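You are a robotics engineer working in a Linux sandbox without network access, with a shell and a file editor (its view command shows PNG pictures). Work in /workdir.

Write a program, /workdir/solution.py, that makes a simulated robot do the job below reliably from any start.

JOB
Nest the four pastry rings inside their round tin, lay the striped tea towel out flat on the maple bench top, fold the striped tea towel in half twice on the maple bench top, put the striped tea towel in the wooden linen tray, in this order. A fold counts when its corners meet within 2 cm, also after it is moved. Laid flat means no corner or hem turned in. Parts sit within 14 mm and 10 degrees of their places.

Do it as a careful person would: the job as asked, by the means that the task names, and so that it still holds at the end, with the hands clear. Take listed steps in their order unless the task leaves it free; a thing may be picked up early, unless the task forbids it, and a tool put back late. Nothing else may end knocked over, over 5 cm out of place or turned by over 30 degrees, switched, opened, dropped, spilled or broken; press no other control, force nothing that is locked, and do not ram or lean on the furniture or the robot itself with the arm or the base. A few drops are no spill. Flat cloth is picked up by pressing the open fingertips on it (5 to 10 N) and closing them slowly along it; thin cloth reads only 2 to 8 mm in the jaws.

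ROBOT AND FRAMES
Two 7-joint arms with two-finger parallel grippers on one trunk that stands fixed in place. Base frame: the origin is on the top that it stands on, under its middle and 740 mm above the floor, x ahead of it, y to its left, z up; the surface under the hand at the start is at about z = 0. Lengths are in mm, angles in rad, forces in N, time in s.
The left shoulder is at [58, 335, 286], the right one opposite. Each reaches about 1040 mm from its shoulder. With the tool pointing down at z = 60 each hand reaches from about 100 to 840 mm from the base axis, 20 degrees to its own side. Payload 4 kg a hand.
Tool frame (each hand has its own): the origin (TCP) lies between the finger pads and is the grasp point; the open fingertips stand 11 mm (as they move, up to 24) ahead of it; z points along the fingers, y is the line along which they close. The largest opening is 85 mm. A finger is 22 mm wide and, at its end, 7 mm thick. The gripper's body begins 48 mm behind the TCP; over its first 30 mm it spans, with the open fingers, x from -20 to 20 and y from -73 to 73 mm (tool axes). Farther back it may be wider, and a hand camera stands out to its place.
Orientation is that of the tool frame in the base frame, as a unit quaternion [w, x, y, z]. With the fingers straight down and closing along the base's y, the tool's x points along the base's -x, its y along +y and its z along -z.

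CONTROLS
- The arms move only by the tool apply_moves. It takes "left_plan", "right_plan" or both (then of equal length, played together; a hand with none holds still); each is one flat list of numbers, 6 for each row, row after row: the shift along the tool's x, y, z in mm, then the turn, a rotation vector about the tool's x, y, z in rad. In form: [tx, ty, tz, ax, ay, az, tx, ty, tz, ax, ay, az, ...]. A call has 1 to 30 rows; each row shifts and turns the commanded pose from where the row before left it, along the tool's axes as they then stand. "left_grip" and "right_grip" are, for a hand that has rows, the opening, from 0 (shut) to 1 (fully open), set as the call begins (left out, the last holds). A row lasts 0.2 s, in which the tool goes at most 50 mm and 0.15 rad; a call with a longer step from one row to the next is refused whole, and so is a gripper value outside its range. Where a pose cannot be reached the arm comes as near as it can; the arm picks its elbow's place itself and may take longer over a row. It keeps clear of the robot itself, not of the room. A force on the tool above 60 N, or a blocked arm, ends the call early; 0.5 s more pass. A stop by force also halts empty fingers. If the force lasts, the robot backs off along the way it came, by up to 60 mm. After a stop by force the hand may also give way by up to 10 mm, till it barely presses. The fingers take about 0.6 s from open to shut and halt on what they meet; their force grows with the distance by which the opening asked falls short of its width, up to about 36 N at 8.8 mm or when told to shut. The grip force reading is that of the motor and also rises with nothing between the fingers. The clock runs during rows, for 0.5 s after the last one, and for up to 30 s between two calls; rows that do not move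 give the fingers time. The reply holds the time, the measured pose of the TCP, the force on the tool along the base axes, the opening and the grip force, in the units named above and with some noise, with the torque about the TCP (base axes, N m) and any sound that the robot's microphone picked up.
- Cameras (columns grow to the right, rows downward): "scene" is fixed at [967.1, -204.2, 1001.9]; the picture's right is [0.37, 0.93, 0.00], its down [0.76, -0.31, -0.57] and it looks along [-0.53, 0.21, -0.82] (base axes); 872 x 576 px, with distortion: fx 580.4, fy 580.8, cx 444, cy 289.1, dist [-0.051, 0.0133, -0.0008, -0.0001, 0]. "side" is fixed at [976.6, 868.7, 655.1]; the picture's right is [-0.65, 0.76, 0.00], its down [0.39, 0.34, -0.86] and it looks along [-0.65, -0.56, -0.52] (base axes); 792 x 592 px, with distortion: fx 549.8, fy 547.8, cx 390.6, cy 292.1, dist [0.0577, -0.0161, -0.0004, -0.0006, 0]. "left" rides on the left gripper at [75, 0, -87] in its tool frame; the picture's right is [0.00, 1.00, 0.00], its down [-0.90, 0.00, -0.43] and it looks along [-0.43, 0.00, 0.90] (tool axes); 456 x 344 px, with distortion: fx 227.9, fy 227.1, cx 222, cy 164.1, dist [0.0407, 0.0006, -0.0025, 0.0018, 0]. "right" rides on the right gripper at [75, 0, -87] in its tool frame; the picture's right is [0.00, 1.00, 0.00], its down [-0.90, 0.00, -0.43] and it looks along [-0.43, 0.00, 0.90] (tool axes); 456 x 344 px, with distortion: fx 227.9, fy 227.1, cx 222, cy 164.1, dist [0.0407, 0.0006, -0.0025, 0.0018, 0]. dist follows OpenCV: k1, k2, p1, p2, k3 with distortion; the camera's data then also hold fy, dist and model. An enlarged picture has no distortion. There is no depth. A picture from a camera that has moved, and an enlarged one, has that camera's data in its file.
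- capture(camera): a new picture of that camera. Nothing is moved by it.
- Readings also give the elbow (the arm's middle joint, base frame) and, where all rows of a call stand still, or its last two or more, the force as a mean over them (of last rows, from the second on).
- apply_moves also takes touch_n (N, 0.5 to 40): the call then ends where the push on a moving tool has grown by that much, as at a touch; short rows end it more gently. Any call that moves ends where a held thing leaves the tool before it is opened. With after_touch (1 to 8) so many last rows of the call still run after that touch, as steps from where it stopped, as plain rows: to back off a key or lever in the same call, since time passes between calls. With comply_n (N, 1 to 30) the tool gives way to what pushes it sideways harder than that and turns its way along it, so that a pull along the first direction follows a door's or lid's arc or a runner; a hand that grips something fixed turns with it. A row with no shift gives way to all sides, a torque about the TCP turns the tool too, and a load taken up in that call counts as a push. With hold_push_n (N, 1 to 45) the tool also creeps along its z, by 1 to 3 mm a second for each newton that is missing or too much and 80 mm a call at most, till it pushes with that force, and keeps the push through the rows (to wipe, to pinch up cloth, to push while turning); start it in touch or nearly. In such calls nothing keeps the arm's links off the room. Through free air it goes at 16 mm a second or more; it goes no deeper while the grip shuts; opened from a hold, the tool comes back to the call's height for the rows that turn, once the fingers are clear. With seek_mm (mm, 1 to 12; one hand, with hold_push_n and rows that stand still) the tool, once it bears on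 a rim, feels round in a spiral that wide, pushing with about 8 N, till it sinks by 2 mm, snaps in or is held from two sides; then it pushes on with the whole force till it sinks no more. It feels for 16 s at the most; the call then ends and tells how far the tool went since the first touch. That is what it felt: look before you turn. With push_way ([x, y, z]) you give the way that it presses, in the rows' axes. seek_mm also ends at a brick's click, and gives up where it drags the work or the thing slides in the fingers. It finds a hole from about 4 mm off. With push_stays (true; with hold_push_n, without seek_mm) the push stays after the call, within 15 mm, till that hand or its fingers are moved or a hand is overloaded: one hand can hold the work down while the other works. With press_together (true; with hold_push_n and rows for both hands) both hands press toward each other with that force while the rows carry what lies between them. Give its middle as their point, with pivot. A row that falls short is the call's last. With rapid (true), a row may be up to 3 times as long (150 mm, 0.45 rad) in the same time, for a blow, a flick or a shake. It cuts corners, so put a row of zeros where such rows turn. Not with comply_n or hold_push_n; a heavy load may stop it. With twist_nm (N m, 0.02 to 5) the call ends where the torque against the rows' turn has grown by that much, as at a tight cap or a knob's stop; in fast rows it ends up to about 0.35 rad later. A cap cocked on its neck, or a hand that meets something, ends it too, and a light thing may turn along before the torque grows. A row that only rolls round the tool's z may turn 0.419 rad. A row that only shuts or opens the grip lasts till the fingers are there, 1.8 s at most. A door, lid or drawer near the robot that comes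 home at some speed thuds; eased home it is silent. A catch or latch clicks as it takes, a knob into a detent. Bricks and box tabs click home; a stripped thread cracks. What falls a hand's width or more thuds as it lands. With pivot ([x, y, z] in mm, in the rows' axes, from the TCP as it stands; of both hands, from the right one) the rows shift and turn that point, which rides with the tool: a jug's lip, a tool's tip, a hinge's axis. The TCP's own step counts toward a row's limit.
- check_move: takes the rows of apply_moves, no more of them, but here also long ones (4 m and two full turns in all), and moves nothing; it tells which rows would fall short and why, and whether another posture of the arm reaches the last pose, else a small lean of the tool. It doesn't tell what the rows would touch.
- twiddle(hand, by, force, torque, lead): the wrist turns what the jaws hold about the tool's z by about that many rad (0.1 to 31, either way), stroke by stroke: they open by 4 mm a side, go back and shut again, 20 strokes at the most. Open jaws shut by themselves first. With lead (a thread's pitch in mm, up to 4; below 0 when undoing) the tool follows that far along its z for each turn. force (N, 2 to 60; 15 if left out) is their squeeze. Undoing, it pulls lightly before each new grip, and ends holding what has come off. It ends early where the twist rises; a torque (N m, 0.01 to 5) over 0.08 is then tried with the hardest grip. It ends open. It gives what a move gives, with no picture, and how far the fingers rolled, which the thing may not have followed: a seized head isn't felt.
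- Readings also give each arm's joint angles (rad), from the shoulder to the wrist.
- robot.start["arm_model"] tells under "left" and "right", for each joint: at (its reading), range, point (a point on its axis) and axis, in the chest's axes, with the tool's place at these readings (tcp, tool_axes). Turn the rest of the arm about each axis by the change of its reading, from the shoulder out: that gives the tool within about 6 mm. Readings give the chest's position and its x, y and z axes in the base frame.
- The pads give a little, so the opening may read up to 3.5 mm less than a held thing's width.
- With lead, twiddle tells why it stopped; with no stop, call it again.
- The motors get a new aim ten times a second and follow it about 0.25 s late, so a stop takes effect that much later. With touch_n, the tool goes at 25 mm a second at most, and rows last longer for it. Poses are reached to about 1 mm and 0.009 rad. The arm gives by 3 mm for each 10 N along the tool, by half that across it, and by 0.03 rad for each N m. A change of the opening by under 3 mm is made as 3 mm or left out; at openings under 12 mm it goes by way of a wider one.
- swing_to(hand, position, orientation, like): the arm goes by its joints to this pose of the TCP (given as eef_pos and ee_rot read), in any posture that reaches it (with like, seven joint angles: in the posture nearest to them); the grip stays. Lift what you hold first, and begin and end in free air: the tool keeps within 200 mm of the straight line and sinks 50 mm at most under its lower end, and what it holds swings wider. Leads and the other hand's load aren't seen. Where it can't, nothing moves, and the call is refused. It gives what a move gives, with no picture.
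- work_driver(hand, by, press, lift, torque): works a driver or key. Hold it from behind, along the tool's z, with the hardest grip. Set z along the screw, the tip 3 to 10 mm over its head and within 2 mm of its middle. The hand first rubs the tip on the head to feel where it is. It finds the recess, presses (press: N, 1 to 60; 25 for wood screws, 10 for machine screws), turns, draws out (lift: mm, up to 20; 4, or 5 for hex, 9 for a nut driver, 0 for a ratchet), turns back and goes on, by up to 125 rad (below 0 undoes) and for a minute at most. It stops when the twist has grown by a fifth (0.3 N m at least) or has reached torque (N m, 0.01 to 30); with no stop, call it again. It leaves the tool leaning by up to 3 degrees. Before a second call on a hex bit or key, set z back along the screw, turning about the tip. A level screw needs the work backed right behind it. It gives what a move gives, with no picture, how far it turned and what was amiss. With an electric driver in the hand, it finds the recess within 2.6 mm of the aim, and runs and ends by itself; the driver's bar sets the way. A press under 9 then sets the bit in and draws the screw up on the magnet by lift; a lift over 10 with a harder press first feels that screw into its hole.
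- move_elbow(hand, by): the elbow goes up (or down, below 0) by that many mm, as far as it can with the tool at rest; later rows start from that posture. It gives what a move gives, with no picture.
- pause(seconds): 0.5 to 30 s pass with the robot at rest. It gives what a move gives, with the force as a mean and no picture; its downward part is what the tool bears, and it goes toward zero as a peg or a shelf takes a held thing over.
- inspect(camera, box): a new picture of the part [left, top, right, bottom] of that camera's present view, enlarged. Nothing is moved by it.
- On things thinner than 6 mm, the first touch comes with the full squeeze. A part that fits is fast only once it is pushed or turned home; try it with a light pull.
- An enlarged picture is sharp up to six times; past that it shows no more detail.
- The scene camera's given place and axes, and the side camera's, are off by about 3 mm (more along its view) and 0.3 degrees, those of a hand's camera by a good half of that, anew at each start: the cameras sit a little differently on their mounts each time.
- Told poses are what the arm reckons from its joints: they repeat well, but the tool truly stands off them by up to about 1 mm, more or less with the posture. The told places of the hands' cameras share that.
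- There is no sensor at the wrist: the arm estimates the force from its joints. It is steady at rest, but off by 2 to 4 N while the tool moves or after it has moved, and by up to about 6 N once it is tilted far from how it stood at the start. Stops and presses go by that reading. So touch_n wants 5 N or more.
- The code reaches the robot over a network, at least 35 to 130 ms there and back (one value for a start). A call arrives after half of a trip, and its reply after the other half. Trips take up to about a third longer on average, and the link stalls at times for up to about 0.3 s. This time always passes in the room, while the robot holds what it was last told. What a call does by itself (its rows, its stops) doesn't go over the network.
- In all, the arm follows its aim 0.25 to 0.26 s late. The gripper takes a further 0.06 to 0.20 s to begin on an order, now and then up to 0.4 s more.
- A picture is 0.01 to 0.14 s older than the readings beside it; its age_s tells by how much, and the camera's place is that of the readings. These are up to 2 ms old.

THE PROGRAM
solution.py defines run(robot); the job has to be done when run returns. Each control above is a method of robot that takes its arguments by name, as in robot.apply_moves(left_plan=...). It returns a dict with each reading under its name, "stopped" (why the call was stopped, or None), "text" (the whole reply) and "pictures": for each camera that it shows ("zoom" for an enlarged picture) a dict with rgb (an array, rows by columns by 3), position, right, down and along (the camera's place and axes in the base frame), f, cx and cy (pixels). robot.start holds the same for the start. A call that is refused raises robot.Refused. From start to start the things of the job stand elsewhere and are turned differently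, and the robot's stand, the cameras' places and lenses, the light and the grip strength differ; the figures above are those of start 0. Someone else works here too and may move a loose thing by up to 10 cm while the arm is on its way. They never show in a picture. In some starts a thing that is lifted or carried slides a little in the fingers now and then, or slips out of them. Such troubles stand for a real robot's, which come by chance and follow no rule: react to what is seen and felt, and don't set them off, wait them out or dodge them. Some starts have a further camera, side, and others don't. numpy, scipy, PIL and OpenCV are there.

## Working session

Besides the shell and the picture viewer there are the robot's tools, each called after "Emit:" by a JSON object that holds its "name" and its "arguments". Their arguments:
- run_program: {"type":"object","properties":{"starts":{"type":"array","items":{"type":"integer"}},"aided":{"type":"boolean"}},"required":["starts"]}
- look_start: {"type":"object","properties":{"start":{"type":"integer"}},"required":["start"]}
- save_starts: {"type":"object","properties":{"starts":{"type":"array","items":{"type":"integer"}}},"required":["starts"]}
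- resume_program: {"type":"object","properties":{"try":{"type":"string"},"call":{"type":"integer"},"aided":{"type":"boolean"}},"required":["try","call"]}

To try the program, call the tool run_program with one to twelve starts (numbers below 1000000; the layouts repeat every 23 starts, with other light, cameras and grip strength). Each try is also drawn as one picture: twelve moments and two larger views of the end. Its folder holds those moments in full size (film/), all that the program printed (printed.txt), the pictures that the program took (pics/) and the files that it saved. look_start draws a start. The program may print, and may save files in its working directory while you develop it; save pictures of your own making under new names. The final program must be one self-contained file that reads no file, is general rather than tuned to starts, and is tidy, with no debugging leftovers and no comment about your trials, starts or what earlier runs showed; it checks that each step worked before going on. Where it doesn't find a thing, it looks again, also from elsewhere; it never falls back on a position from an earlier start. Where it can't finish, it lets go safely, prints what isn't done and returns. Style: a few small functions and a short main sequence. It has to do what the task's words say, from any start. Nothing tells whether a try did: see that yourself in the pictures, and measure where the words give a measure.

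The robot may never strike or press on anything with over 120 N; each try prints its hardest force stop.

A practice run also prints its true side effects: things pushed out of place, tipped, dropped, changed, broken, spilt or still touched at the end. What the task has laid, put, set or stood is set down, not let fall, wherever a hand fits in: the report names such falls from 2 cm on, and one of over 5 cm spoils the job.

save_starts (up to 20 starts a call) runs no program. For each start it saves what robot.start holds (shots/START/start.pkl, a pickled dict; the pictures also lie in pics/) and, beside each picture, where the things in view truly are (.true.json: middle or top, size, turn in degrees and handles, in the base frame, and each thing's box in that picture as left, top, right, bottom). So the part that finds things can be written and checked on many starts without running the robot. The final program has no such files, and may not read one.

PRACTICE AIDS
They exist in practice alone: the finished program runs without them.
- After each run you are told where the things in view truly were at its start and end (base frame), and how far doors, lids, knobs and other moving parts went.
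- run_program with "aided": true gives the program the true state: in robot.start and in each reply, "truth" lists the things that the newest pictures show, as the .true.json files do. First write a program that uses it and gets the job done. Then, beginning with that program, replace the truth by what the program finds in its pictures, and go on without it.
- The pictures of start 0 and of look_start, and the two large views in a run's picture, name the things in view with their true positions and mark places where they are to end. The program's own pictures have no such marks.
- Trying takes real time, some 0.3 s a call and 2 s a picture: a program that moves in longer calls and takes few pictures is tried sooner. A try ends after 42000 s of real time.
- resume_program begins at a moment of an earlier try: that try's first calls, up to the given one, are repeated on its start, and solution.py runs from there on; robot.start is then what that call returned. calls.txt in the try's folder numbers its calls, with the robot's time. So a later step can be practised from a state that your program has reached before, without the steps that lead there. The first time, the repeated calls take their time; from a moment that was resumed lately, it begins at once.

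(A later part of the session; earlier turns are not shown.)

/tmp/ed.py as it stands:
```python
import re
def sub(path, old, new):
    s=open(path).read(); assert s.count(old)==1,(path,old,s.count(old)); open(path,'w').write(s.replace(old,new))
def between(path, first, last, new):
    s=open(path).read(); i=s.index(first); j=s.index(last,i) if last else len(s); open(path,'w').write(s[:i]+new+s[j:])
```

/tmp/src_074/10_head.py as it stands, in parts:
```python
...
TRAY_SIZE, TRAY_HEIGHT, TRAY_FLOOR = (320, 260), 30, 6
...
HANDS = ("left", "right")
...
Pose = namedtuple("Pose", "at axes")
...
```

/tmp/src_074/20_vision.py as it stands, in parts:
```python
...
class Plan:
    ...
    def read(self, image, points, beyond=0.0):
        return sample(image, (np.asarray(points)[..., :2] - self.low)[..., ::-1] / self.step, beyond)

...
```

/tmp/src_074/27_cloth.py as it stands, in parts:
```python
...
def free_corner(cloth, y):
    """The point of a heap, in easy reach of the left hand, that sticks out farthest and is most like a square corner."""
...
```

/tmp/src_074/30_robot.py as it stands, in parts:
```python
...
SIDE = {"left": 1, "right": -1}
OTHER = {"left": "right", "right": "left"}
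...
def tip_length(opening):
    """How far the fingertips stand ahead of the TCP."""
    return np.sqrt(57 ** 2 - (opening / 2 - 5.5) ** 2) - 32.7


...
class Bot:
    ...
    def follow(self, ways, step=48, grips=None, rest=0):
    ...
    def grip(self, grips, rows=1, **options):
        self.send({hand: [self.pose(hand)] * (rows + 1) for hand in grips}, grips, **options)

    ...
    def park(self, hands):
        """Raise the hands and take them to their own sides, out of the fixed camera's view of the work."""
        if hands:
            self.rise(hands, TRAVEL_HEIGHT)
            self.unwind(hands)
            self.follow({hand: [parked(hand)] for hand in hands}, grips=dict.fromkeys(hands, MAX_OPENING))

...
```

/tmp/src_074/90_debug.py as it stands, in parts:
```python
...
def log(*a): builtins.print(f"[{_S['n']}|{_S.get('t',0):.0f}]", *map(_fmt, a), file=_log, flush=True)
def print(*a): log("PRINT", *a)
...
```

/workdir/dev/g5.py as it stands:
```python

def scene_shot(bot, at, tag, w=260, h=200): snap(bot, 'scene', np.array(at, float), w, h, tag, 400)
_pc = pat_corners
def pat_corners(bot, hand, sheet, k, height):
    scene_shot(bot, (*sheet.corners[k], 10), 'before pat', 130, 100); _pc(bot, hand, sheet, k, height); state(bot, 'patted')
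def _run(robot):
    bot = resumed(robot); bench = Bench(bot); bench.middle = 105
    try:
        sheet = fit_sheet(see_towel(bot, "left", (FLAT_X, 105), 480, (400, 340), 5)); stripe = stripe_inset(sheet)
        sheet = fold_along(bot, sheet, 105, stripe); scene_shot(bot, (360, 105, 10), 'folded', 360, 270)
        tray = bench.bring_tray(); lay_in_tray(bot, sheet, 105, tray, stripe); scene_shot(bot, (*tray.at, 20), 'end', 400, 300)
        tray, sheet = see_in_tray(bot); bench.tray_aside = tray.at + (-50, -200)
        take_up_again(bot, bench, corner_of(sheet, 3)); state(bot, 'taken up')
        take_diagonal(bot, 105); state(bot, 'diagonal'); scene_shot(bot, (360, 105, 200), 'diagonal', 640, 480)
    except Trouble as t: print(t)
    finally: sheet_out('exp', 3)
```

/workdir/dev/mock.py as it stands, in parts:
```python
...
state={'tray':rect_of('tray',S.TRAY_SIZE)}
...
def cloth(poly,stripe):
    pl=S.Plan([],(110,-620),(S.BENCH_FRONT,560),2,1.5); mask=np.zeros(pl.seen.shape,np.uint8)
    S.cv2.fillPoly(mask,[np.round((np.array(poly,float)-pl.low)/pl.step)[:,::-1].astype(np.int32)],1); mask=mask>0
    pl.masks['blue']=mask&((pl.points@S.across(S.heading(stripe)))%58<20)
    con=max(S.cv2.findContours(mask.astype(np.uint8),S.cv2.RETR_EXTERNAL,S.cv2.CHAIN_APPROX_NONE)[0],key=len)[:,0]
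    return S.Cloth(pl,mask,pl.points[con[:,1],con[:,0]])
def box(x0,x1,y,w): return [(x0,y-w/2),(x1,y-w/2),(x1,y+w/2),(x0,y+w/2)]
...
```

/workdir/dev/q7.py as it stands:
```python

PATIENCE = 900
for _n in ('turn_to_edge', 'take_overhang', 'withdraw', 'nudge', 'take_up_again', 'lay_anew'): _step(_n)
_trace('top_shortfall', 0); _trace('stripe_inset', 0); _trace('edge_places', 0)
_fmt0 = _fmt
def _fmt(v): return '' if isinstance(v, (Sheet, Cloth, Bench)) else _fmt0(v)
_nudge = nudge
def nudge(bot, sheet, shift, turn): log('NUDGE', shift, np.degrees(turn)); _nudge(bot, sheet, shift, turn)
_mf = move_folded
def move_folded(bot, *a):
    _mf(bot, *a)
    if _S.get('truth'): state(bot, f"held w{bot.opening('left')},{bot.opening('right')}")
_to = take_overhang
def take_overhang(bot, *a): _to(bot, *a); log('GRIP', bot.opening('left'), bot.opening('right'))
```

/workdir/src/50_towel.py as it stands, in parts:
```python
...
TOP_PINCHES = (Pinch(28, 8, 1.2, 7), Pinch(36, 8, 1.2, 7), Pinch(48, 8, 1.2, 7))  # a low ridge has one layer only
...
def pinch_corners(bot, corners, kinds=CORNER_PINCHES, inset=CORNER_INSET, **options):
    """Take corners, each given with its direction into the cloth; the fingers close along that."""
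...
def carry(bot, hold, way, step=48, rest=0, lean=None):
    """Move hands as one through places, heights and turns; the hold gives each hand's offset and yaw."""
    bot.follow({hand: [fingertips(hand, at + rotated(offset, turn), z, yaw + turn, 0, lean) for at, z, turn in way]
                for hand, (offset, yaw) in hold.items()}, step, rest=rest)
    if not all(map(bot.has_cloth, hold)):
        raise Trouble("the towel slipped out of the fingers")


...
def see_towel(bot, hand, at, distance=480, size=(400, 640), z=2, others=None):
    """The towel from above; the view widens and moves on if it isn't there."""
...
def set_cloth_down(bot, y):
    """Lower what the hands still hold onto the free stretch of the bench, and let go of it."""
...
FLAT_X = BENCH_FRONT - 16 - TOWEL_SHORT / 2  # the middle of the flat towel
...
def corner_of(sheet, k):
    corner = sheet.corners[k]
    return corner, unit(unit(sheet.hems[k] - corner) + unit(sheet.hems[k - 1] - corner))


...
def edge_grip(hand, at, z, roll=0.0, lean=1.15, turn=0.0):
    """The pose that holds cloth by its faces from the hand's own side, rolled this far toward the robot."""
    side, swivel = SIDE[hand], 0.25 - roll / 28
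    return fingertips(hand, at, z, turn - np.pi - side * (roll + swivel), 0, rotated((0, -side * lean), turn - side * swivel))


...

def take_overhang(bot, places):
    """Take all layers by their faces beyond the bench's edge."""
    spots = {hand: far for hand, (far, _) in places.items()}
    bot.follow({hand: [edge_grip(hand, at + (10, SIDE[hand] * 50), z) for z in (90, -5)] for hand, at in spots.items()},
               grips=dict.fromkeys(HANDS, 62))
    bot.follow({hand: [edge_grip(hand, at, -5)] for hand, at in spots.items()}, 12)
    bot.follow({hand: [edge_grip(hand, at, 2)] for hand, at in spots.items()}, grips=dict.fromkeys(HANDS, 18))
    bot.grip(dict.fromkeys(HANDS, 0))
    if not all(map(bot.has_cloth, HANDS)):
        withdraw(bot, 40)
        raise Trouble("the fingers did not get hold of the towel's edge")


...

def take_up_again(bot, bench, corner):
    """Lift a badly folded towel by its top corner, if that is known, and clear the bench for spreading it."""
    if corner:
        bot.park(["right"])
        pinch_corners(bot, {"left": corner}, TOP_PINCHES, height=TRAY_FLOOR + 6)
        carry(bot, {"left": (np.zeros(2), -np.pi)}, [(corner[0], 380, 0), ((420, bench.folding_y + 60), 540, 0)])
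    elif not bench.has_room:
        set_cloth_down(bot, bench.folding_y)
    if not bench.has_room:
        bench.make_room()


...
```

View /workdir/runs/078_start153/exp.png

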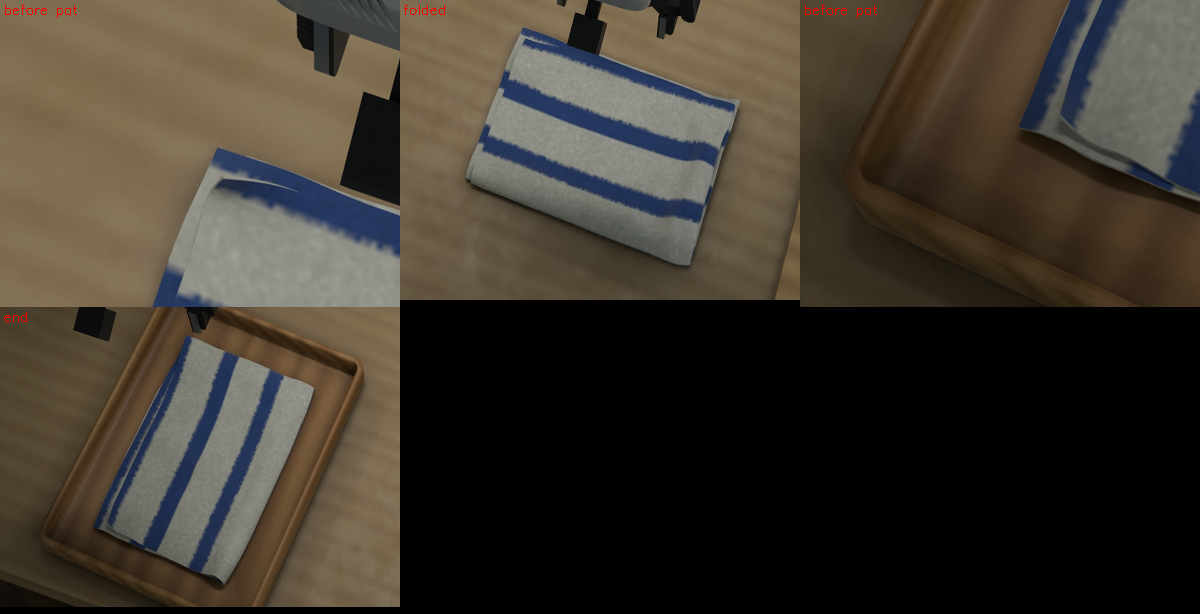

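```bash
cd /workdir; cat > dev/droop.py <<'EOF'
import glob,re,sys,numpy as np
def T(l): return np.array(eval(re.findall(r' T (\S+)',l)[0]))
for pat in sys.argv[1:]:
  for d in sorted(glob.glob(f'/workdir/runs/{pat}_*')):
    L=[l for l in open(d+'/log.txt') if '   mv' not in l]
    for i,l in enumerate(L):
        if 'STEP fold_along' in l:
            f1=[m for m in L[:i] if 'SEEN' in m][-1]; s=[m for m in L[i:] if 'SEEN' in m][:2]
            if len(s)<2: continue
            a,b,c=T(f1),T(s[0]),T(s[1]); far=np.argsort(-a[:,0])[:2]
            lo,up=sorted(far,key=lambda k:-c[k,2]) 
            fl=[m for m in L[:i] if 'SEEN' in m][-2:]
            if len(fl)==2:
                f=T(fl[0]); lo,up=sorted(far,key=lambda k:-f[k,1])
            print(d[-3:],'F1 lo-up x',a[lo,0]-a[up,0],'| edge lo',b[lo,[0,2]],'up',b[up,[0,2]],'lo-up',b[lo,0]-b[up,0],'| F2 top-third',c[up,0]-c[lo,0],'z',c[lo,2],c[up,2])
EOF
python3 dev/droop.py 074 078
```

```text
152 F1 lo-up x 9 | edge lo [604 -16] up [603  -2] lo-up 1 | F2 top-third -2 z 9 4
153 F1 lo-up x -2 | edge lo [592 -16] up [606  -8] lo-up -14 | F2 top-third -17 z 22 4
154 F1 lo-up x -8 | edge lo [604  -9] up [611 -11] lo-up -7 | F2 top-third -13 z 8 2
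156 F1 lo-up x 0 | edge lo [597 -15] up [604  -8] lo-up -7 | F2 top-third -6 z 15 6
157 F1 lo-up x 6 | edge lo [596 -18] up [601  -3] lo-up -5 | F2 top-third -2 z 18 4
158 F1 lo-up x 0 | edge lo [596 -16] up [599 -14] lo-up -3 | F2 top-third -10 z 14 11
159 F1 lo-up x 2 | edge lo [595 -14] up [601  -4] lo-up -6 | F2 top-third -1 z 10 6
160 F1 lo-up x 7 | edge lo [603 -19] up [608   2] lo-up -5 | F2 top-third -4 z 10 1
161 F1 lo-up x -4 | edge lo [599 -11] up [602 -11] lo-up -3 | F2 top-third -10 z 10 3
163 F1 lo-up x 9 | edge lo [597 -15] up [590   1] lo-up 7 | F2 top-third 7 z 9 8
153 F1 lo-up x -2 | edge lo [593 -17] up [606 -10] lo-up -13 | F2 top-third -19 z 23 3
```

```bash
cd /workdir; python3 - <<'EOF'
exec(open('/tmp/ed.py').read())
p='src/50_towel.py'
between(p,'def take_overhang(','    if not all(map(bot.has_cloth, HANDS)):\n        withdraw','''def underhand(hand, at, z, opening):
    """The edge grip that has its lower fingertip at this place."""
    tcp, axes = edge_grip(hand, at, z)
    return Pose(tcp + axes @ (0, np.sign(axes[2, 1]) * opening / 2, tip_length(0) - tip_length(opening)), axes)


def take_overhang(bot, places):
    """Take all layers by their faces beyond the bench's edge, once the lower fingers have stroked them out of their droop."""
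    def go(way, opening, step):
        bot.follow({hand: [underhand(hand, at + (out, SIDE[hand] * aside), z, opening) for out, aside, z in way]
                    for hand, (at, _) in places.items()}, step, dict.fromkeys(HANDS, opening))

    go([(10, 60, 60), (10, 60, -38)], 62, 48)
    go([(0, 0, -38), (0, 0, -30), (16, 5, 0), (0, 0, 0)], 62, 9)
    for opening in (40, 20, 8):
        go([(0, 0, 0)], opening, 12)
    bot.grip(dict.fromkeys(HANDS, 0))
''')
between(p,'def take_up_again(','    elif not bench.has_room','''def take_up_again(bot, bench, corner):
    """Lift a badly folded towel by its top corner, if that is known, and clear the bench for spreading it."""
    if corner:
        hand = "left" if bench.has_room else "right"
        bot.park([OTHER[hand]])
        pinch_corners(bot, {hand: corner}, TOP_PINCHES, height=TRAY_FLOOR + 6)
        carry(bot, {hand: (np.zeros(2), -np.pi)}, [(corner[0], 380, 0), ((420, bench.folding_y), 540, 0)])
        if not bench.has_room:
            set_cloth_down(bot, bench.folding_y)
''')
EOF
grep -n "def take_up_again" -A16 src/50_towel.py
```

```text
507:def take_up_again(bot, bench, corner):
508-    """Lift a badly folded towel by its top corner, if that is known, and clear the bench for spreading it."""
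509-    if corner:
510-        hand = "left" if bench.has_room else "right"
511-        bot.park([OTHER[hand]])
512-        pinch_corners(bot, {hand: corner}, TOP_PINCHES, height=TRAY_FLOOR + 6)
513-        carry(bot, {hand: (np.zeros(2), -np.pi)}, [(corner[0], 380, 0), ((420, bench.folding_y), 540, 0)])
514-        if not bench.has_room:
515-            set_cloth_down(bot, bench.folding_y)
516-    elif not bench.has_room:
517-        set_cloth_down(bot, bench.folding_y)
518-    if not bench.has_room:
519-        bench.make_room()
520-
521-
522-def put_towel_away(bot, bench):
523-    corner = None
```

```bash
cd /workdir; python3 - <<'EOF'
exec(open('/tmp/ed.py').read())
p='src/50_towel.py'
sub(p,'''        if not bench.has_room:
            set_cloth_down(bot, bench.folding_y)
    elif not bench.has_room:
        set_cloth_down(bot, bench.folding_y)
    if not bench.has_room:
''','''    if not bench.has_room:
        set_cloth_down(bot, bench.folding_y)
''')
sub('dev/g5.py','''        take_up_again(bot, bench, corner_of(sheet, 3)); state(bot, 'taken up')
''','''        take_up_again(bot, bench, corner_of(sheet, 3)); state(bot, 'taken up')
        pinch_corners(bot, {"left": free_corner(see_towel(bot, "left", (FLAT_X, 105)), 105)})
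''')
sub('dev/g5.py','''def _run(robot):''','''_to2 = take_overhang
def take_overhang(bot, *a): _to2(bot, *a); state(bot, 'gripped'); scene_shot(bot, (590, 105, 0), 'gripped', 360, 270)
def _run(robot):''')
EOF
./mk.sh dev/xlib.py dev/hooks.py dev/q7.py; TIN=450 python3 dev/mock.py 17 | tail -8; ./mk.sh dev/xlib.py dev/hooks.py dev/w.py dev/q7.py dev/g5.py
```

```text
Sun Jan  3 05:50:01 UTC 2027
[141|227] PRINT Beginning again with the towel: the corners of the second fold do not meet 
[218|341] PRINT Beginning again with the towel: the corners of the first fold do not meet 
[297|462] PRINT Beginning again with the towel: the corners of the first fold do not meet 
[376|583] PRINT Beginning again with the towel: the corners of the first fold do not meet 
[455|703] PRINT Beginning again with the towel: the corners of the first fold do not meet 
[534|824] PRINT Beginning again with the towel: the corners of the first fold do not meet 
[614|947] PRINT Not done, because the corners of the first fold do not meet: lay the towel flat, fold it twice and put it in the tray 
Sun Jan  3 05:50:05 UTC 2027
```

```bash
cd /workdir; cat dev/mock.py
```

```text
"""kinematic dry run of solution.py: mock.py layout"""
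import sys,os,pickle,json,numpy as np; sys.path.insert(0,'/workdir/dev'); sys.path.insert(0,'/workdir')
os.makedirs('/tmp/mock',exist_ok=True); os.chdir('/tmp/mock')
import solution as S, lay
from scipy.spatial.transform import Rotation as R
lo=int(sys.argv[1]); O=lay.things(lo)
class Refused(Exception): pass
class Mock:
    Refused=Refused
    def __init__(s):
        s.start=pickle.load(open(f'/workdir/shots/{lo}/start.pkl','rb')); s.r={k:v for k,v in s.start.items() if k!='pictures'}; s.t=0; s.worst={}
    def apply_moves(s,**kw):
        P={h:S.Bot.pose(type('B',(),{'readings':s.r}),h) for h in S.HANDS}; n=0; st=None
        rows={h:np.reshape(kw[h+'_plan'],(-1,6)) for h in S.HANDS if h+'_plan' in kw}
        assert len({len(r) for r in rows.values()})==1
        for i in range(len(next(iter(rows.values())))):
            for h,r in rows.items():
                assert np.linalg.norm(r[i,:3])<=50 and np.linalg.norm(r[i,3:])<=0.15,(h,r[i])
                p=P[h]; P[h]=p=S.Pose(p.at+p.axes@r[i,:3],p.axes@R.from_rotvec(r[i,3:]).as_matrix())
                w=p.at-312*p.axes[:,2]; d=np.linalg.norm(w-S.SHOULDERS[h]); yaw=S.lean_and_yaw(h,p)[1]-S.easy_yaw(h,p.at)
                if not 228<d<722 or abs(yaw)>2.95: S.log('MOCK reach',h,p,d,yaw)
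            seg={h:np.linspace(P[h].at-60*P[h].axes[:,2],P[h].at-312*P[h].axes[:,2],8) for h in P}
            d=np.linalg.norm(seg['left'][:,None]-seg['right'],axis=-1).min()
            if d<150: S.log('MOCK close',d,P['left'],P['right'])
            s.t+=0.2
        s.t+=0.6
        for h in rows:
            q=R.from_matrix(P[h].axes).as_quat(); s.r[h+'_eef_pos']=P[h].at; s.r[h+'_ee_rot']=q[[3,0,1,2]]
            if h+'_grip' in kw:
                g=kw[h+'_grip']; assert 0<=g<=1; hold=6.0 if 1 and s.r[h+'_grip_width']==30 and P[h].at[2]>33 and not kw.get('hold_push_n') else 4.5
                s.r[h+'_grip_width']=round(max(g*85,hold),1); s.r[h+'_grasp_force']=30 if g==0 else 0
        s.r['t']=s.t; return dict(s.r,stopped=st,text='')
    def capture(s,camera): return dict(s.r,pictures={camera:s.start['pictures'][camera]},text='')
    def inspect(s,camera,box): return dict(s.r,pictures={'zoom':s.start['pictures'][camera]},text='')
m=Mock()
def rect_of(k,size):
    c,_,y=O[k]; return S.Rect(np.array(c,float),np.radians(y-90),size)
state={'tray':rect_of('tray',S.TRAY_SIZE)}
S.find_tray=lambda p: state['tray']; S.find_board=lambda p: rect_of('board',S.BOARD_SIZE)
_st=S.slide_tray
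def st(bot,tray,shift): _st(bot,tray,shift); state['tray']=tray._replace(at=tray.at+shift)
S.slide_tray=st
def cloth(poly,stripe):
    pl=S.Plan([],(110,-620),(S.BENCH_FRONT,560),2,1.5); mask=np.zeros(pl.seen.shape,np.uint8)
    S.cv2.fillPoly(mask,[np.round((np.array(poly,float)-pl.low)/pl.step)[:,::-1].astype(np.int32)],1); mask=mask>0
    pl.masks['blue']=mask&((pl.points@S.across(S.heading(stripe)))%58<20)
    con=max(S.cv2.findContours(mask.astype(np.uint8),S.cv2.RETR_EXTERNAL,S.cv2.CHAIN_APPROX_NONE)[0],key=len)[:,0]
    return S.Cloth(pl,mask,pl.points[con[:,1],con[:,0]])
def box(x0,x1,y,w): return [(x0,y-w/2),(x1,y-w/2),(x1,y+w/2),(x0,y+w/2)]
F=int(os.environ.get('F',1))
def script():
    y=state['y']; t=np.array(O['towel']); fy=np.clip(105,y-95,y+95)
    yield cloth(t+np.array([[130,120],[40,110],[-100,0],[-100,-80],[60,-60],[110,40]]),0)
    yield cloth([(410,y-100),(450,y-60),(450,y+150),(340,y+150),(370,y-50)],0)
    for _ in range(2): yield cloth([(282,y-117*F),(540,y-280*F),(540,y+220*F)],0.92*F)
    yield cloth(box(300,630,y,470),1.57)
    b=box(232,564,y,470); yield cloth(b[:3]+[(252,y+235),(232,y+215)],1.57); yield cloth(box(300,630,y,470),1.57)
    yield cloth(b,1.57)
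    yield cloth(box(232,564,fy,232),1.57)
    yield cloth(box(279,611,fy,232),1.57)
    yield cloth(box(277,444,fy,236),1.57)
    yield cloth(box(377,611,fy,166),0)
    for d,w in ((12,164),(0,164)): yield cloth(S.rect_corners(state["tray"]._replace(size=(236,w)))+(0,d),0)
    while True: yield cloth(b,1.57)
_mr=S.Bench.make_room
def mr(s): _mr(s); state['y']=s.middle
S.Bench.make_room=mr
g=script(); S._find_cloth=lambda p,z: next(g)
S.state=lambda *a: None
S._truth=lambda n: {'own_corners':np.zeros((4,3)),'lies_open':0,'top_z':0}
S.find_tray=lambda p: state['tray']; S.mount_error=lambda *a: np.zeros(3); S.nest_rings=lambda bot: None; S.find_ridge_end=lambda bot,guess: S.tips_of(guess)-22*guess.axes[:,2]; S.survey_rings=lambda *a: S.RingScene(np.array([500.,float(os.environ.get('TIN',450))]),0,0,0)
S.Bot.look=lambda s,c,a=None: None
S.snap=lambda *a: None; _ts=S.top_shortfall; S.top_shortfall=lambda *a: (_ts(*a),5)[1]
S.run(m)
L=open('log.txt').read().split('\n')
import itertools
out=[l[:150] for l in L if 'MOCK' in l or 'PRINT' in l or 'Error' in l or '  File' in l or 'STAGE tray' in l]
for k,grp in itertools.groupby(out,key=lambda l:l[l.find('MOCK'):][:12] if 'MOCK' in l else l): grp=list(grp); print(grp[len(grp)//2], f'x{len(grp)}' if len(grp)>1 else '')
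```

```bash
cd /workdir; python3 - <<'EOF'
exec(open('/tmp/ed.py').read())
sub('dev/mock.py','''    yield cloth(box(277,444,fy,236),1.57)
''','''    for _ in range(2): yield cloth(box(277,444,fy,236),1.57)
''')
sub('dev/mock.py','((12,164),(0,164))','((12,164),(12,164),(0,164))')
EOF
./mk.sh dev/xlib.py dev/hooks.py dev/q7.py; TIN=450 python3 dev/mock.py 17 | tail -8; ./mk.sh dev/xlib.py dev/hooks.py dev/w.py dev/q7.py dev/g5.py
```

```text
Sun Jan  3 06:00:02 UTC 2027
[151|245] MOCK close 136.00 P([395.0, 168.0, 30.0]) P([475.0, 58.0, 30.0]) x46
[189|318] STAGE tray [] 
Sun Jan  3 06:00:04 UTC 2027
```

Emit:
{"name": "resume_program", "arguments": {"try": "074_start153", "call": 278, "aided": true}}

```text
start 153: the program ran to its end; ended at 682 s after 166 calls; force stops 0; side effects: linen tray was pushed out of place; picture: runs/079_start153/film.png
truly, at the start (base frame, mm): shallow round tin middle [525.0, 498.0, 16.0], turned 116.0 degrees; red pastry ring middle [397.0, 450.0, 24.0], turned -90.0 degrees; yellow pastry ring middle [332.0, 372.0, 24.0], turned 5.0 degrees; green pastry ring middle [312.0, 448.0, 24.0], turned -90.0 degrees; blue pastry ring middle [338.0, 232.0, 14.0], turned 8.0 degrees; striped tea towel middle [360.0, 0.0, 21.0], its own corners [[359.0, 38.0, 1.0], [265.0, -87.0, 1.0], [388.0, -59.0, 20.0], [489.0, 133.0, 2.0]], 21% lying open; maple bench top top [182.0, 30.0, 0.0], turned 90.0 degrees; wooden linen tray top [348.0, -394.0, 6.0], turned 86.0 degrees; long drying board middle [402.0, 400.0, 5.0], turned 90.0 degrees
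truly, at the end (base frame, mm): shallow round tin middle [509.0, 469.0, 17.0], turned 115.0 degrees; red pastry ring middle [509.0, 469.0, 27.0], turned -7.0 degrees; yellow pastry ring middle [510.0, 468.0, 27.0], turned 51.0 degrees; green pastry ring middle [509.0, 469.0, 27.0], turned -98.0 degrees; blue pastry ring middle [509.0, 468.0, 27.0], turned 93.0 degrees; striped tea towel middle [446.0, 103.0, 21.0], its own corners [[512.0, 124.0, 39.0], [497.0, 120.0, 1.0], [418.0, 197.0, 1.0], [547.0, 73.0, 28.0]], 17% lying open; maple bench top top [182.0, 30.0, 0.0], turned 90.0 degrees; wooden linen tray top [350.0, -446.0, 6.0], turned 86.0 degrees; wooden linen tray middle [350.0, -446.0, 15.0], turned 86.0 degrees; long drying board middle [402.0, 400.0, 5.0], turned 90.0 degrees
truly, parts that move: cream bakery box right back ear turns from 90 (shut) to 0 (open) degrees: 0 at the start, 0 to 0 on the way, 0 at the end; cream bakery box right side turns from 90 (shut) to 0 (open) degrees: 0 at the start, 0 to 0 on the way, 0 at the end; cream bakery box right lid wing turns from 90 (shut) to 0 (open) degrees: 0 at the start, 0 to 0 on the way, 0 at the end; cream bakery box right front ear turns from 90 (shut) to 0 (open) degrees: -0 at the start, -0 to -0 on the way, -0 at the end
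```

```bash
cd /workdir; grep -v "^\[[0-9|]*\]    mv" runs/079_start153/log.txt | cut -c1-200
```

```text
[1|383]     swing_to
[3|384] SEEN open 0.51 top 15 area 0.52 miss [1,1,3,2] len [337,239,332,237] pairs 7,11 all 336 T [[557,-3,1],[559,-9,5],[226,-9,3],[223,1,1]] S [[565,226],[229,230],[229,-9],[560,-11]]
[3|384] < stripe_inset 55.99
[3|384] STEP fold_along
[3|384] STEP slide_cloth
[12|399] SEEN open 0.49 top 15 area 0.47 miss [0,1,4,3] len [299,238,302,240] pairs 17,10 all 334 T [[593,-5,-17],[606,-12,-9],[274,-13,3],[272,-3,1]] S [[576,223],[277,226],[275,-13],[577,-17]]
[12|399] < edge_places {left:[[594.0, 198.9],[295.2, 201.4]],right:[[594.0, 7.1],[290.3, 11.3]]}
[12|399] STEP take_overhang
[18|417] GRIP 2.30 2.70
[19|417] STATE gripped open 0.5 top 15 pairs 9,10 all 337 [[606,-3,10],[609,-10,15],[274,-13,3],[272,-3,1]]
[21|422] STEP withdraw
[25|435]     swing_to
[27|442] SEEN open 0.26 top 16 area 0.26 miss [3,1,2,5] len [166,237,167,236] pairs 13,9 all 13 T [[277,-7,12],[271,-14,3],[273,-12,2],[271,-3,1]] S [[442,222],[276,227],[272,-10],[439,-14]]
[35|450] STATE patted open 0.26 top 16 pairs 13,9 all 13 [[277,-7,12],[270,-14,3],[273,-12,2],[271,-3,1]]
[38|454] SEEN open 0.26 top 16 area 0.26 miss [2,2,0,5] len [164,234,167,237] pairs 13,9 all 13 T [[277,-7,12],[270,-14,3],[273,-12,2],[271,-3,1]] S [[440,223],[276,225],[272,-10],[438,-14]]
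[38|454] < top_shortfall 6.51
[41|455] < measure_wooden Rect([350.0, -392.0] -4.0 [320, 260]) TRUE [[348.00,-394.00,15.00],0]
[41|455] STEP slide_tray
[49|470] < measure_wooden Rect([398.0, -244.0] -4.0 [320, 260]) TRUE [[397.00,-243.00,15.00],0]
[49|470] STEP lay_in_tray
[49|470] STEP turn_to_edge
[49|470] STEP slide_cloth
[59|491] SEEN open 0.25 top 14 area 0.22 miss [1,3,4,1] len [199,169,206,166] pairs 14,8 all 15 T [[606,27,3],[607,19,-9],[606,22,-9],[598,20,-7]] S [[576,185],[378,191],[370,22],[576,18]]
[59|491] < edge_places {left:[[593.9, 159.9],[397.6, 166.5]],right:[[594.0, 41.7],[382.0, 45.8]]}
[59|491] STEP take_overhang
[65|507] GRIP 6.30 4.40
[66|507] STATE gripped open 0.25 top 18 pairs 9,9 all 12 [[605,28,16],[610,21,18],[608,25,15],[599,23,14]]
[67|507] STEP move_folded
[71|520] STATE held w4.8,4.4 open 0.25 top 47 pairs 8,8 all 10 [[494,-318,42],[497,-324,47],[496,-322,43],[489,-325,41]]
[71|520] STEP withdraw
[76|532] < measure_wooden Rect([402.0, -246.0] -4.0 [320, 260]) TRUE [[400.00,-246.00,15.00],0]
[78|535] SEEN open 0.27 top 22 area 0.26 miss [4,2,1,3] len [232,164,228,171] pairs 13,3 all 13 T [[503,-329,18],[509,-337,10],[508,-332,9],[506,-333,7]] S [[518,-168],[287,-152],[278,-316],[505,-338]
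[86|543] STATE patted open 0.27 top 22 pairs 12,4 all 12 [[503,-329,17],[509,-337,10],[509,-332,9],[506,-333,7]]
[90|547] < measure_wooden Rect([400.0, -246.0] -4.0 [320, 260]) TRUE [[400.00,-246.00,15.00],0]
[92|549] SEEN open 0.27 top 22 area 0.26 miss [3,1,1,3] len [231,164,229,171] pairs 12,4 all 12 T [[503,-329,17],[509,-337,10],[509,-332,9],[506,-333,7]] S [[518,-167],[287,-152],[278,-316],[506,-338]
[92|549] < top_shortfall 8.26
[92|549] STAGE tray [[398.00,-247.00,9.00],[400.00,-246.00,15.00]]
[96|552] < measure_wooden Rect([400.0, -246.0] -4.0 [320, 260]) TRUE [[400.00,-246.00,15.00],0]
[98|554] SEEN open 0.27 top 22 area 0.26 miss [3,1,0,3] len [231,164,230,171] pairs 12,4 all 12 T [[503,-329,17],[509,-337,10],[509,-332,9],[506,-333,7]] S [[518,-168],[287,-152],[277,-316],[505,-338]
[98|554] STEP take_up_again
[109|570] PINCH r1.3/17 
[110|574] STEP set_cloth_down
[116|585] < measure_wooden Rect([402.0, -246.0] -4.0 [320, 260]) TRUE [[400.00,-246.00,15.00],0]
[116|585] STEP slide_tray
[124|599] < measure_wooden Rect([352.0, -442.0] -4.0 [320, 260]) TRUE [[350.00,-446.00,15.00],0]
[125|599] STATE taken up open 0.11 top 77 pairs 99,48 all 99 [[492,70,27],[398,87,1],[405,93,1],[415,46,1]]
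[127|603] SEEN open 0.11 top 77 area 0.12 miss [15,50,7,23] len [185,126,103,192] pairs 99,48 all 99 T [[492,70,27],[398,87,1],[405,93,1],[415,46,1]] S [[408,235],[305,83],[417,43],[515,75]]
[141|628] PINCH l7.6/17 jamjam
[142|629] STEP trailL
[146|640] SEEN ? AttributeError("'NoneType' object has no attribute 'outline'")
[151|654] SEEN ? AttributeError("'NoneType' object has no attribute 'outline'")
[156|666] SEEN ? AttributeError("'NoneType' object has no attribute 'outline'")
[157|669] STEP set_cloth_down
[163|682] PRINT the towel hangs in a bundle
[163|682] real 1764.27
```

View /workdir/runs/079_start153/exp.png

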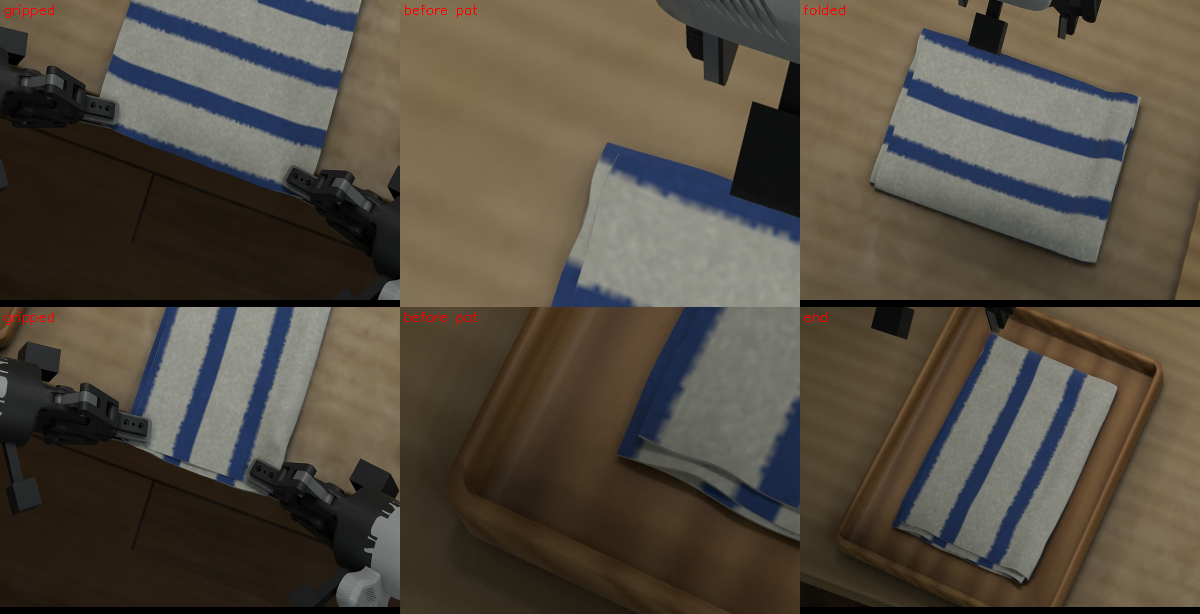

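```bash
cd /workdir; cp -r src /tmp/src_079; for d in runs/074_* runs/067_*; do grep -v "   mv" $d/log.txt | grep -B1 -A4 "STAGE flat" | grep SEEN | sed 's/ S .*//' | cut -c1-150 | sed "s/^/${d: -3} /"; done | awk '{print}' | head -60
```

```text
152 [227|319] SEEN open 1.0 top 13 area 1.02 miss [4,2,3,6] len [335,477,334,470] pairs 461,473 all 582 T [[570,374,1],[562,-87,4],[228,-97,1],[237,376,13
152 [245|347] SEEN open 0.5 top 15 area 0.52 miss [2,1,2,6] len [335,237,335,232] pairs 10,8 all 341 T [[565,-1,1],[556,-2,5],[224,-13,3],[227,-6,1]]
153 [260|350] SEEN open 1.0 top 9 area 1.03 miss [5,6,3,6] len [336,475,333,473] pairs 463,473 all 575 T [[567,267,3],[565,-196,2],[231,-199,2],[238,274,3
153 [278|379] SEEN open 0.51 top 15 area 0.52 miss [0,1,3,3] len [335,239,335,237] pairs 7,11 all 336 T [[557,-3,1],[559,-9,5],[226,-9,3],[223,1,1]]
154 [238|328] SEEN open 0.96 top 17 area 0.98 miss [0,3,1,8] len [334,466,326,465] pairs 459,463 all 579 T [[565,387,1],[551,-72,1],[220,-78,5],[229,385,6
154 [256|358] SEEN open 0.51 top 23 area 0.51 miss [1,6,15,6] len [322,243,345,234] pairs 8,46 all 346 T [[547,-4,1],[555,-3,2],[236,-13,23],[210,18,1]]
154 [501|788] SEEN open 0.99 top 10 area 1.02 miss [8,6,8,2] len [337,470,334,468] pairs 465,466 all 576 T [[232,385,1],[249,-80,5],[575,-78,1],[564,388,1
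154 [519|819] SEEN open 0.52 top 14 area 0.52 miss [2,2,6,2] len [336,233,338,238] pairs 15,11 all 342 T [[227,1,7],[240,-7,9],[569,-9,2],[561,-2,1]]
156 [235|330] SEEN open 1.0 top 7 area 1.02 miss [3,3,4,6] len [333,474,332,468] pairs 458,473 all 576 T [[563,359,7],[563,-99,4],[230,-111,1],[231,362,4]
156 [253|360] SEEN open 0.51 top 14 area 0.52 miss [1,0,2,5] len [335,237,334,235] pairs 4,9 all 334 T [[560,-2,1],[560,-4,4],[226,-11,3],[226,-2,1]]
157 [214|272] SEEN open 1.0 top 9 area 1.03 miss [2,3,0,5] len [337,477,331,473] pairs 467,475 all 583 T [[566,257,9],[559,-210,1],[226,-217,4],[230,258,6
157 [232|304] SEEN open 0.52 top 14 area 0.52 miss [1,0,2,6] len [336,238,338,238] pairs 7,9 all 341 T [[563,-5,1],[557,-8,4],[222,-11,4],[225,-3,1]]
158 [210|272] SEEN open 0.99 top 13 area 1.02 miss [1,6,4,3] len [337,474,329,471] pairs 468,468 all 575 T [[565,366,13],[549,-102,1],[223,-90,6],[233,378
158 [228|302] SEEN open 0.49 top 14 area 0.51 miss [2,2,4,3] len [332,238,337,235] pairs 3,12 all 338 T [[560,-9,1],[560,-11,3],[228,-9,9],[222,-2,1]]
159 [221|283] SEEN open 0.99 top 13 area 1.01 miss [2,3,1,1] len [335,472,326,465] pairs 468,471 all 574 T [[563,267,13],[558,-201,1],[228,-198,5],[234,27
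159 [239|317] SEEN open 0.52 top 14 area 0.51 miss [1,1,0,3] len [337,234,332,234] pairs 5,9 all 336 T [[560,-4,1],[558,-9,1],[225,-10,6],[224,-3,1]]
160 [279|393] SEEN open 0.99 top 8 area 1.03 miss [1,4,4,3] len [335,475,336,466] pairs 462,474 all 580 T [[564,354,4],[569,-108,8],[234,-123,1],[231,351,
160 [297|428] SEEN open 0.5 top 17 area 0.52 miss [4,1,2,8] len [332,239,336,234] pairs 9,14 all 340 T [[565,-1,1],[558,-5,5],[225,-10,5],[229,3,1]]
161 [307|438] SEEN open 1.0 top 8 area 1.02 miss [5,5,6,3] len [334,476,333,469] pairs 463,472 all 574 T [[567,-120,3],[562,343,1],[229,344,1],[235,-128,1
161 [325|471] SEEN open 0.5 top 15 area 0.52 miss [1,2,10,5] len [337,239,334,239] pairs 6,15 all 337 T [[563,-6,3],[559,-2,2],[226,3,2],[233,-10,1]]
162 [417|673] SEEN open 0.97 top 21 area 1.00 miss [5,6,1,4] len [340,473,328,475] pairs 461,470 all 575 T [[245,386,5],[244,-75,21],[569,-89,2],[578,381,
162 [435|705] SEEN open 0.49 top 28 area 0.51 miss [0,21,4,4] len [332,233,336,236] pairs 30,4 all 334 T [[227,-5,1],[238,2,28],[560,-8,3],[561,-5,1]]
163 [267|402] SEEN open 1.0 top 9 area 1.03 miss [7,5,7,9] len [335,477,337,472] pairs 462,471 all 577 T [[560,385,1],[561,-77,1],[236,-92,1],[230,379,6]]
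163 [285|440] SEEN open 0.5 top 14 area 0.52 miss [2,2,3,6] len [336,238,336,235] pairs 9,8 all 335 T [[560,-4,1],[551,-6,2],[225,-9,2],[228,-2,1]]
140 [249|368] SEEN open 0.99 top 11 area 1.02 miss [8,5,4,10] len [333,476,335,471] pairs 456,468 all 572 T [[559,381,1],[565,-75,2],[237,-92,9],[230,376,
141 [234|312] SEEN open 0.96 top 17 area 0.98 miss [1,5,9,3] len [339,465,335,474] pairs 472,461 all 573 T [[575,245,6],[561,-227,5],[237,-218,5],[241,243
142 [216|276] SEEN open 0.98 top 10 area 1.01 miss [0,1,1,5] len [332,472,329,467] pairs 462,474 all 580 T [[565,387,8],[560,-75,1],[230,-87,4],[234,387,8
143 [199|274] SEEN open 1.0 top 10 area 1.01 miss [1,3,1,3] len [331,471,331,467] pairs 469,473 all 579 T [[562,297,8],[562,-172,1],[226,-174,5],[230,299,
144 [430|612] SEEN open 1.0 top 9 area 1.03 miss [5,5,3,2] len [332,475,335,476] pairs 469,474 all 577 T [[558,266,4],[578,-203,9],[247,-220,3],[230,254,3
145 [293|419] SEEN open 1.0 top 14 area 1.02 miss [2,2,4,2] len [334,475,333,473] pairs 470,475 all 581 T [[569,259,1],[570,-211,14],[239,-219,2],[233,256
147 [206|289] SEEN open 0.99 top 13 area 1.02 miss [1,1,4,7] len [335,470,334,470] pairs 469,470 all 581 T [[567,260,7],[561,-209,1],[229,-213,1],[235,257
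149 [219|289] SEEN open 1.0 top 9 area 1.01 miss [0,4,3,4] len [330,474,332,468] pairs 468,472 all 582 T [[561,288,7],[562,-180,2],[229,-190,1],[231,282,5
151 [200|258] SEEN open 0.98 top 10 area 1.01 miss [0,4,0,1] len [331,471,330,463] pairs 464,471 all 582 T [[561,384,1],[567,-80,1],[235,-98,4],[230,373,4
151 [395|566] SEEN open 0.98 top 9 area 1.02 miss [4,8,7,6] len [335,475,337,470] pairs 468,462 all 580 T [[234,-100,1],[233,368,1],[567,375,2],[567,-87,4
```

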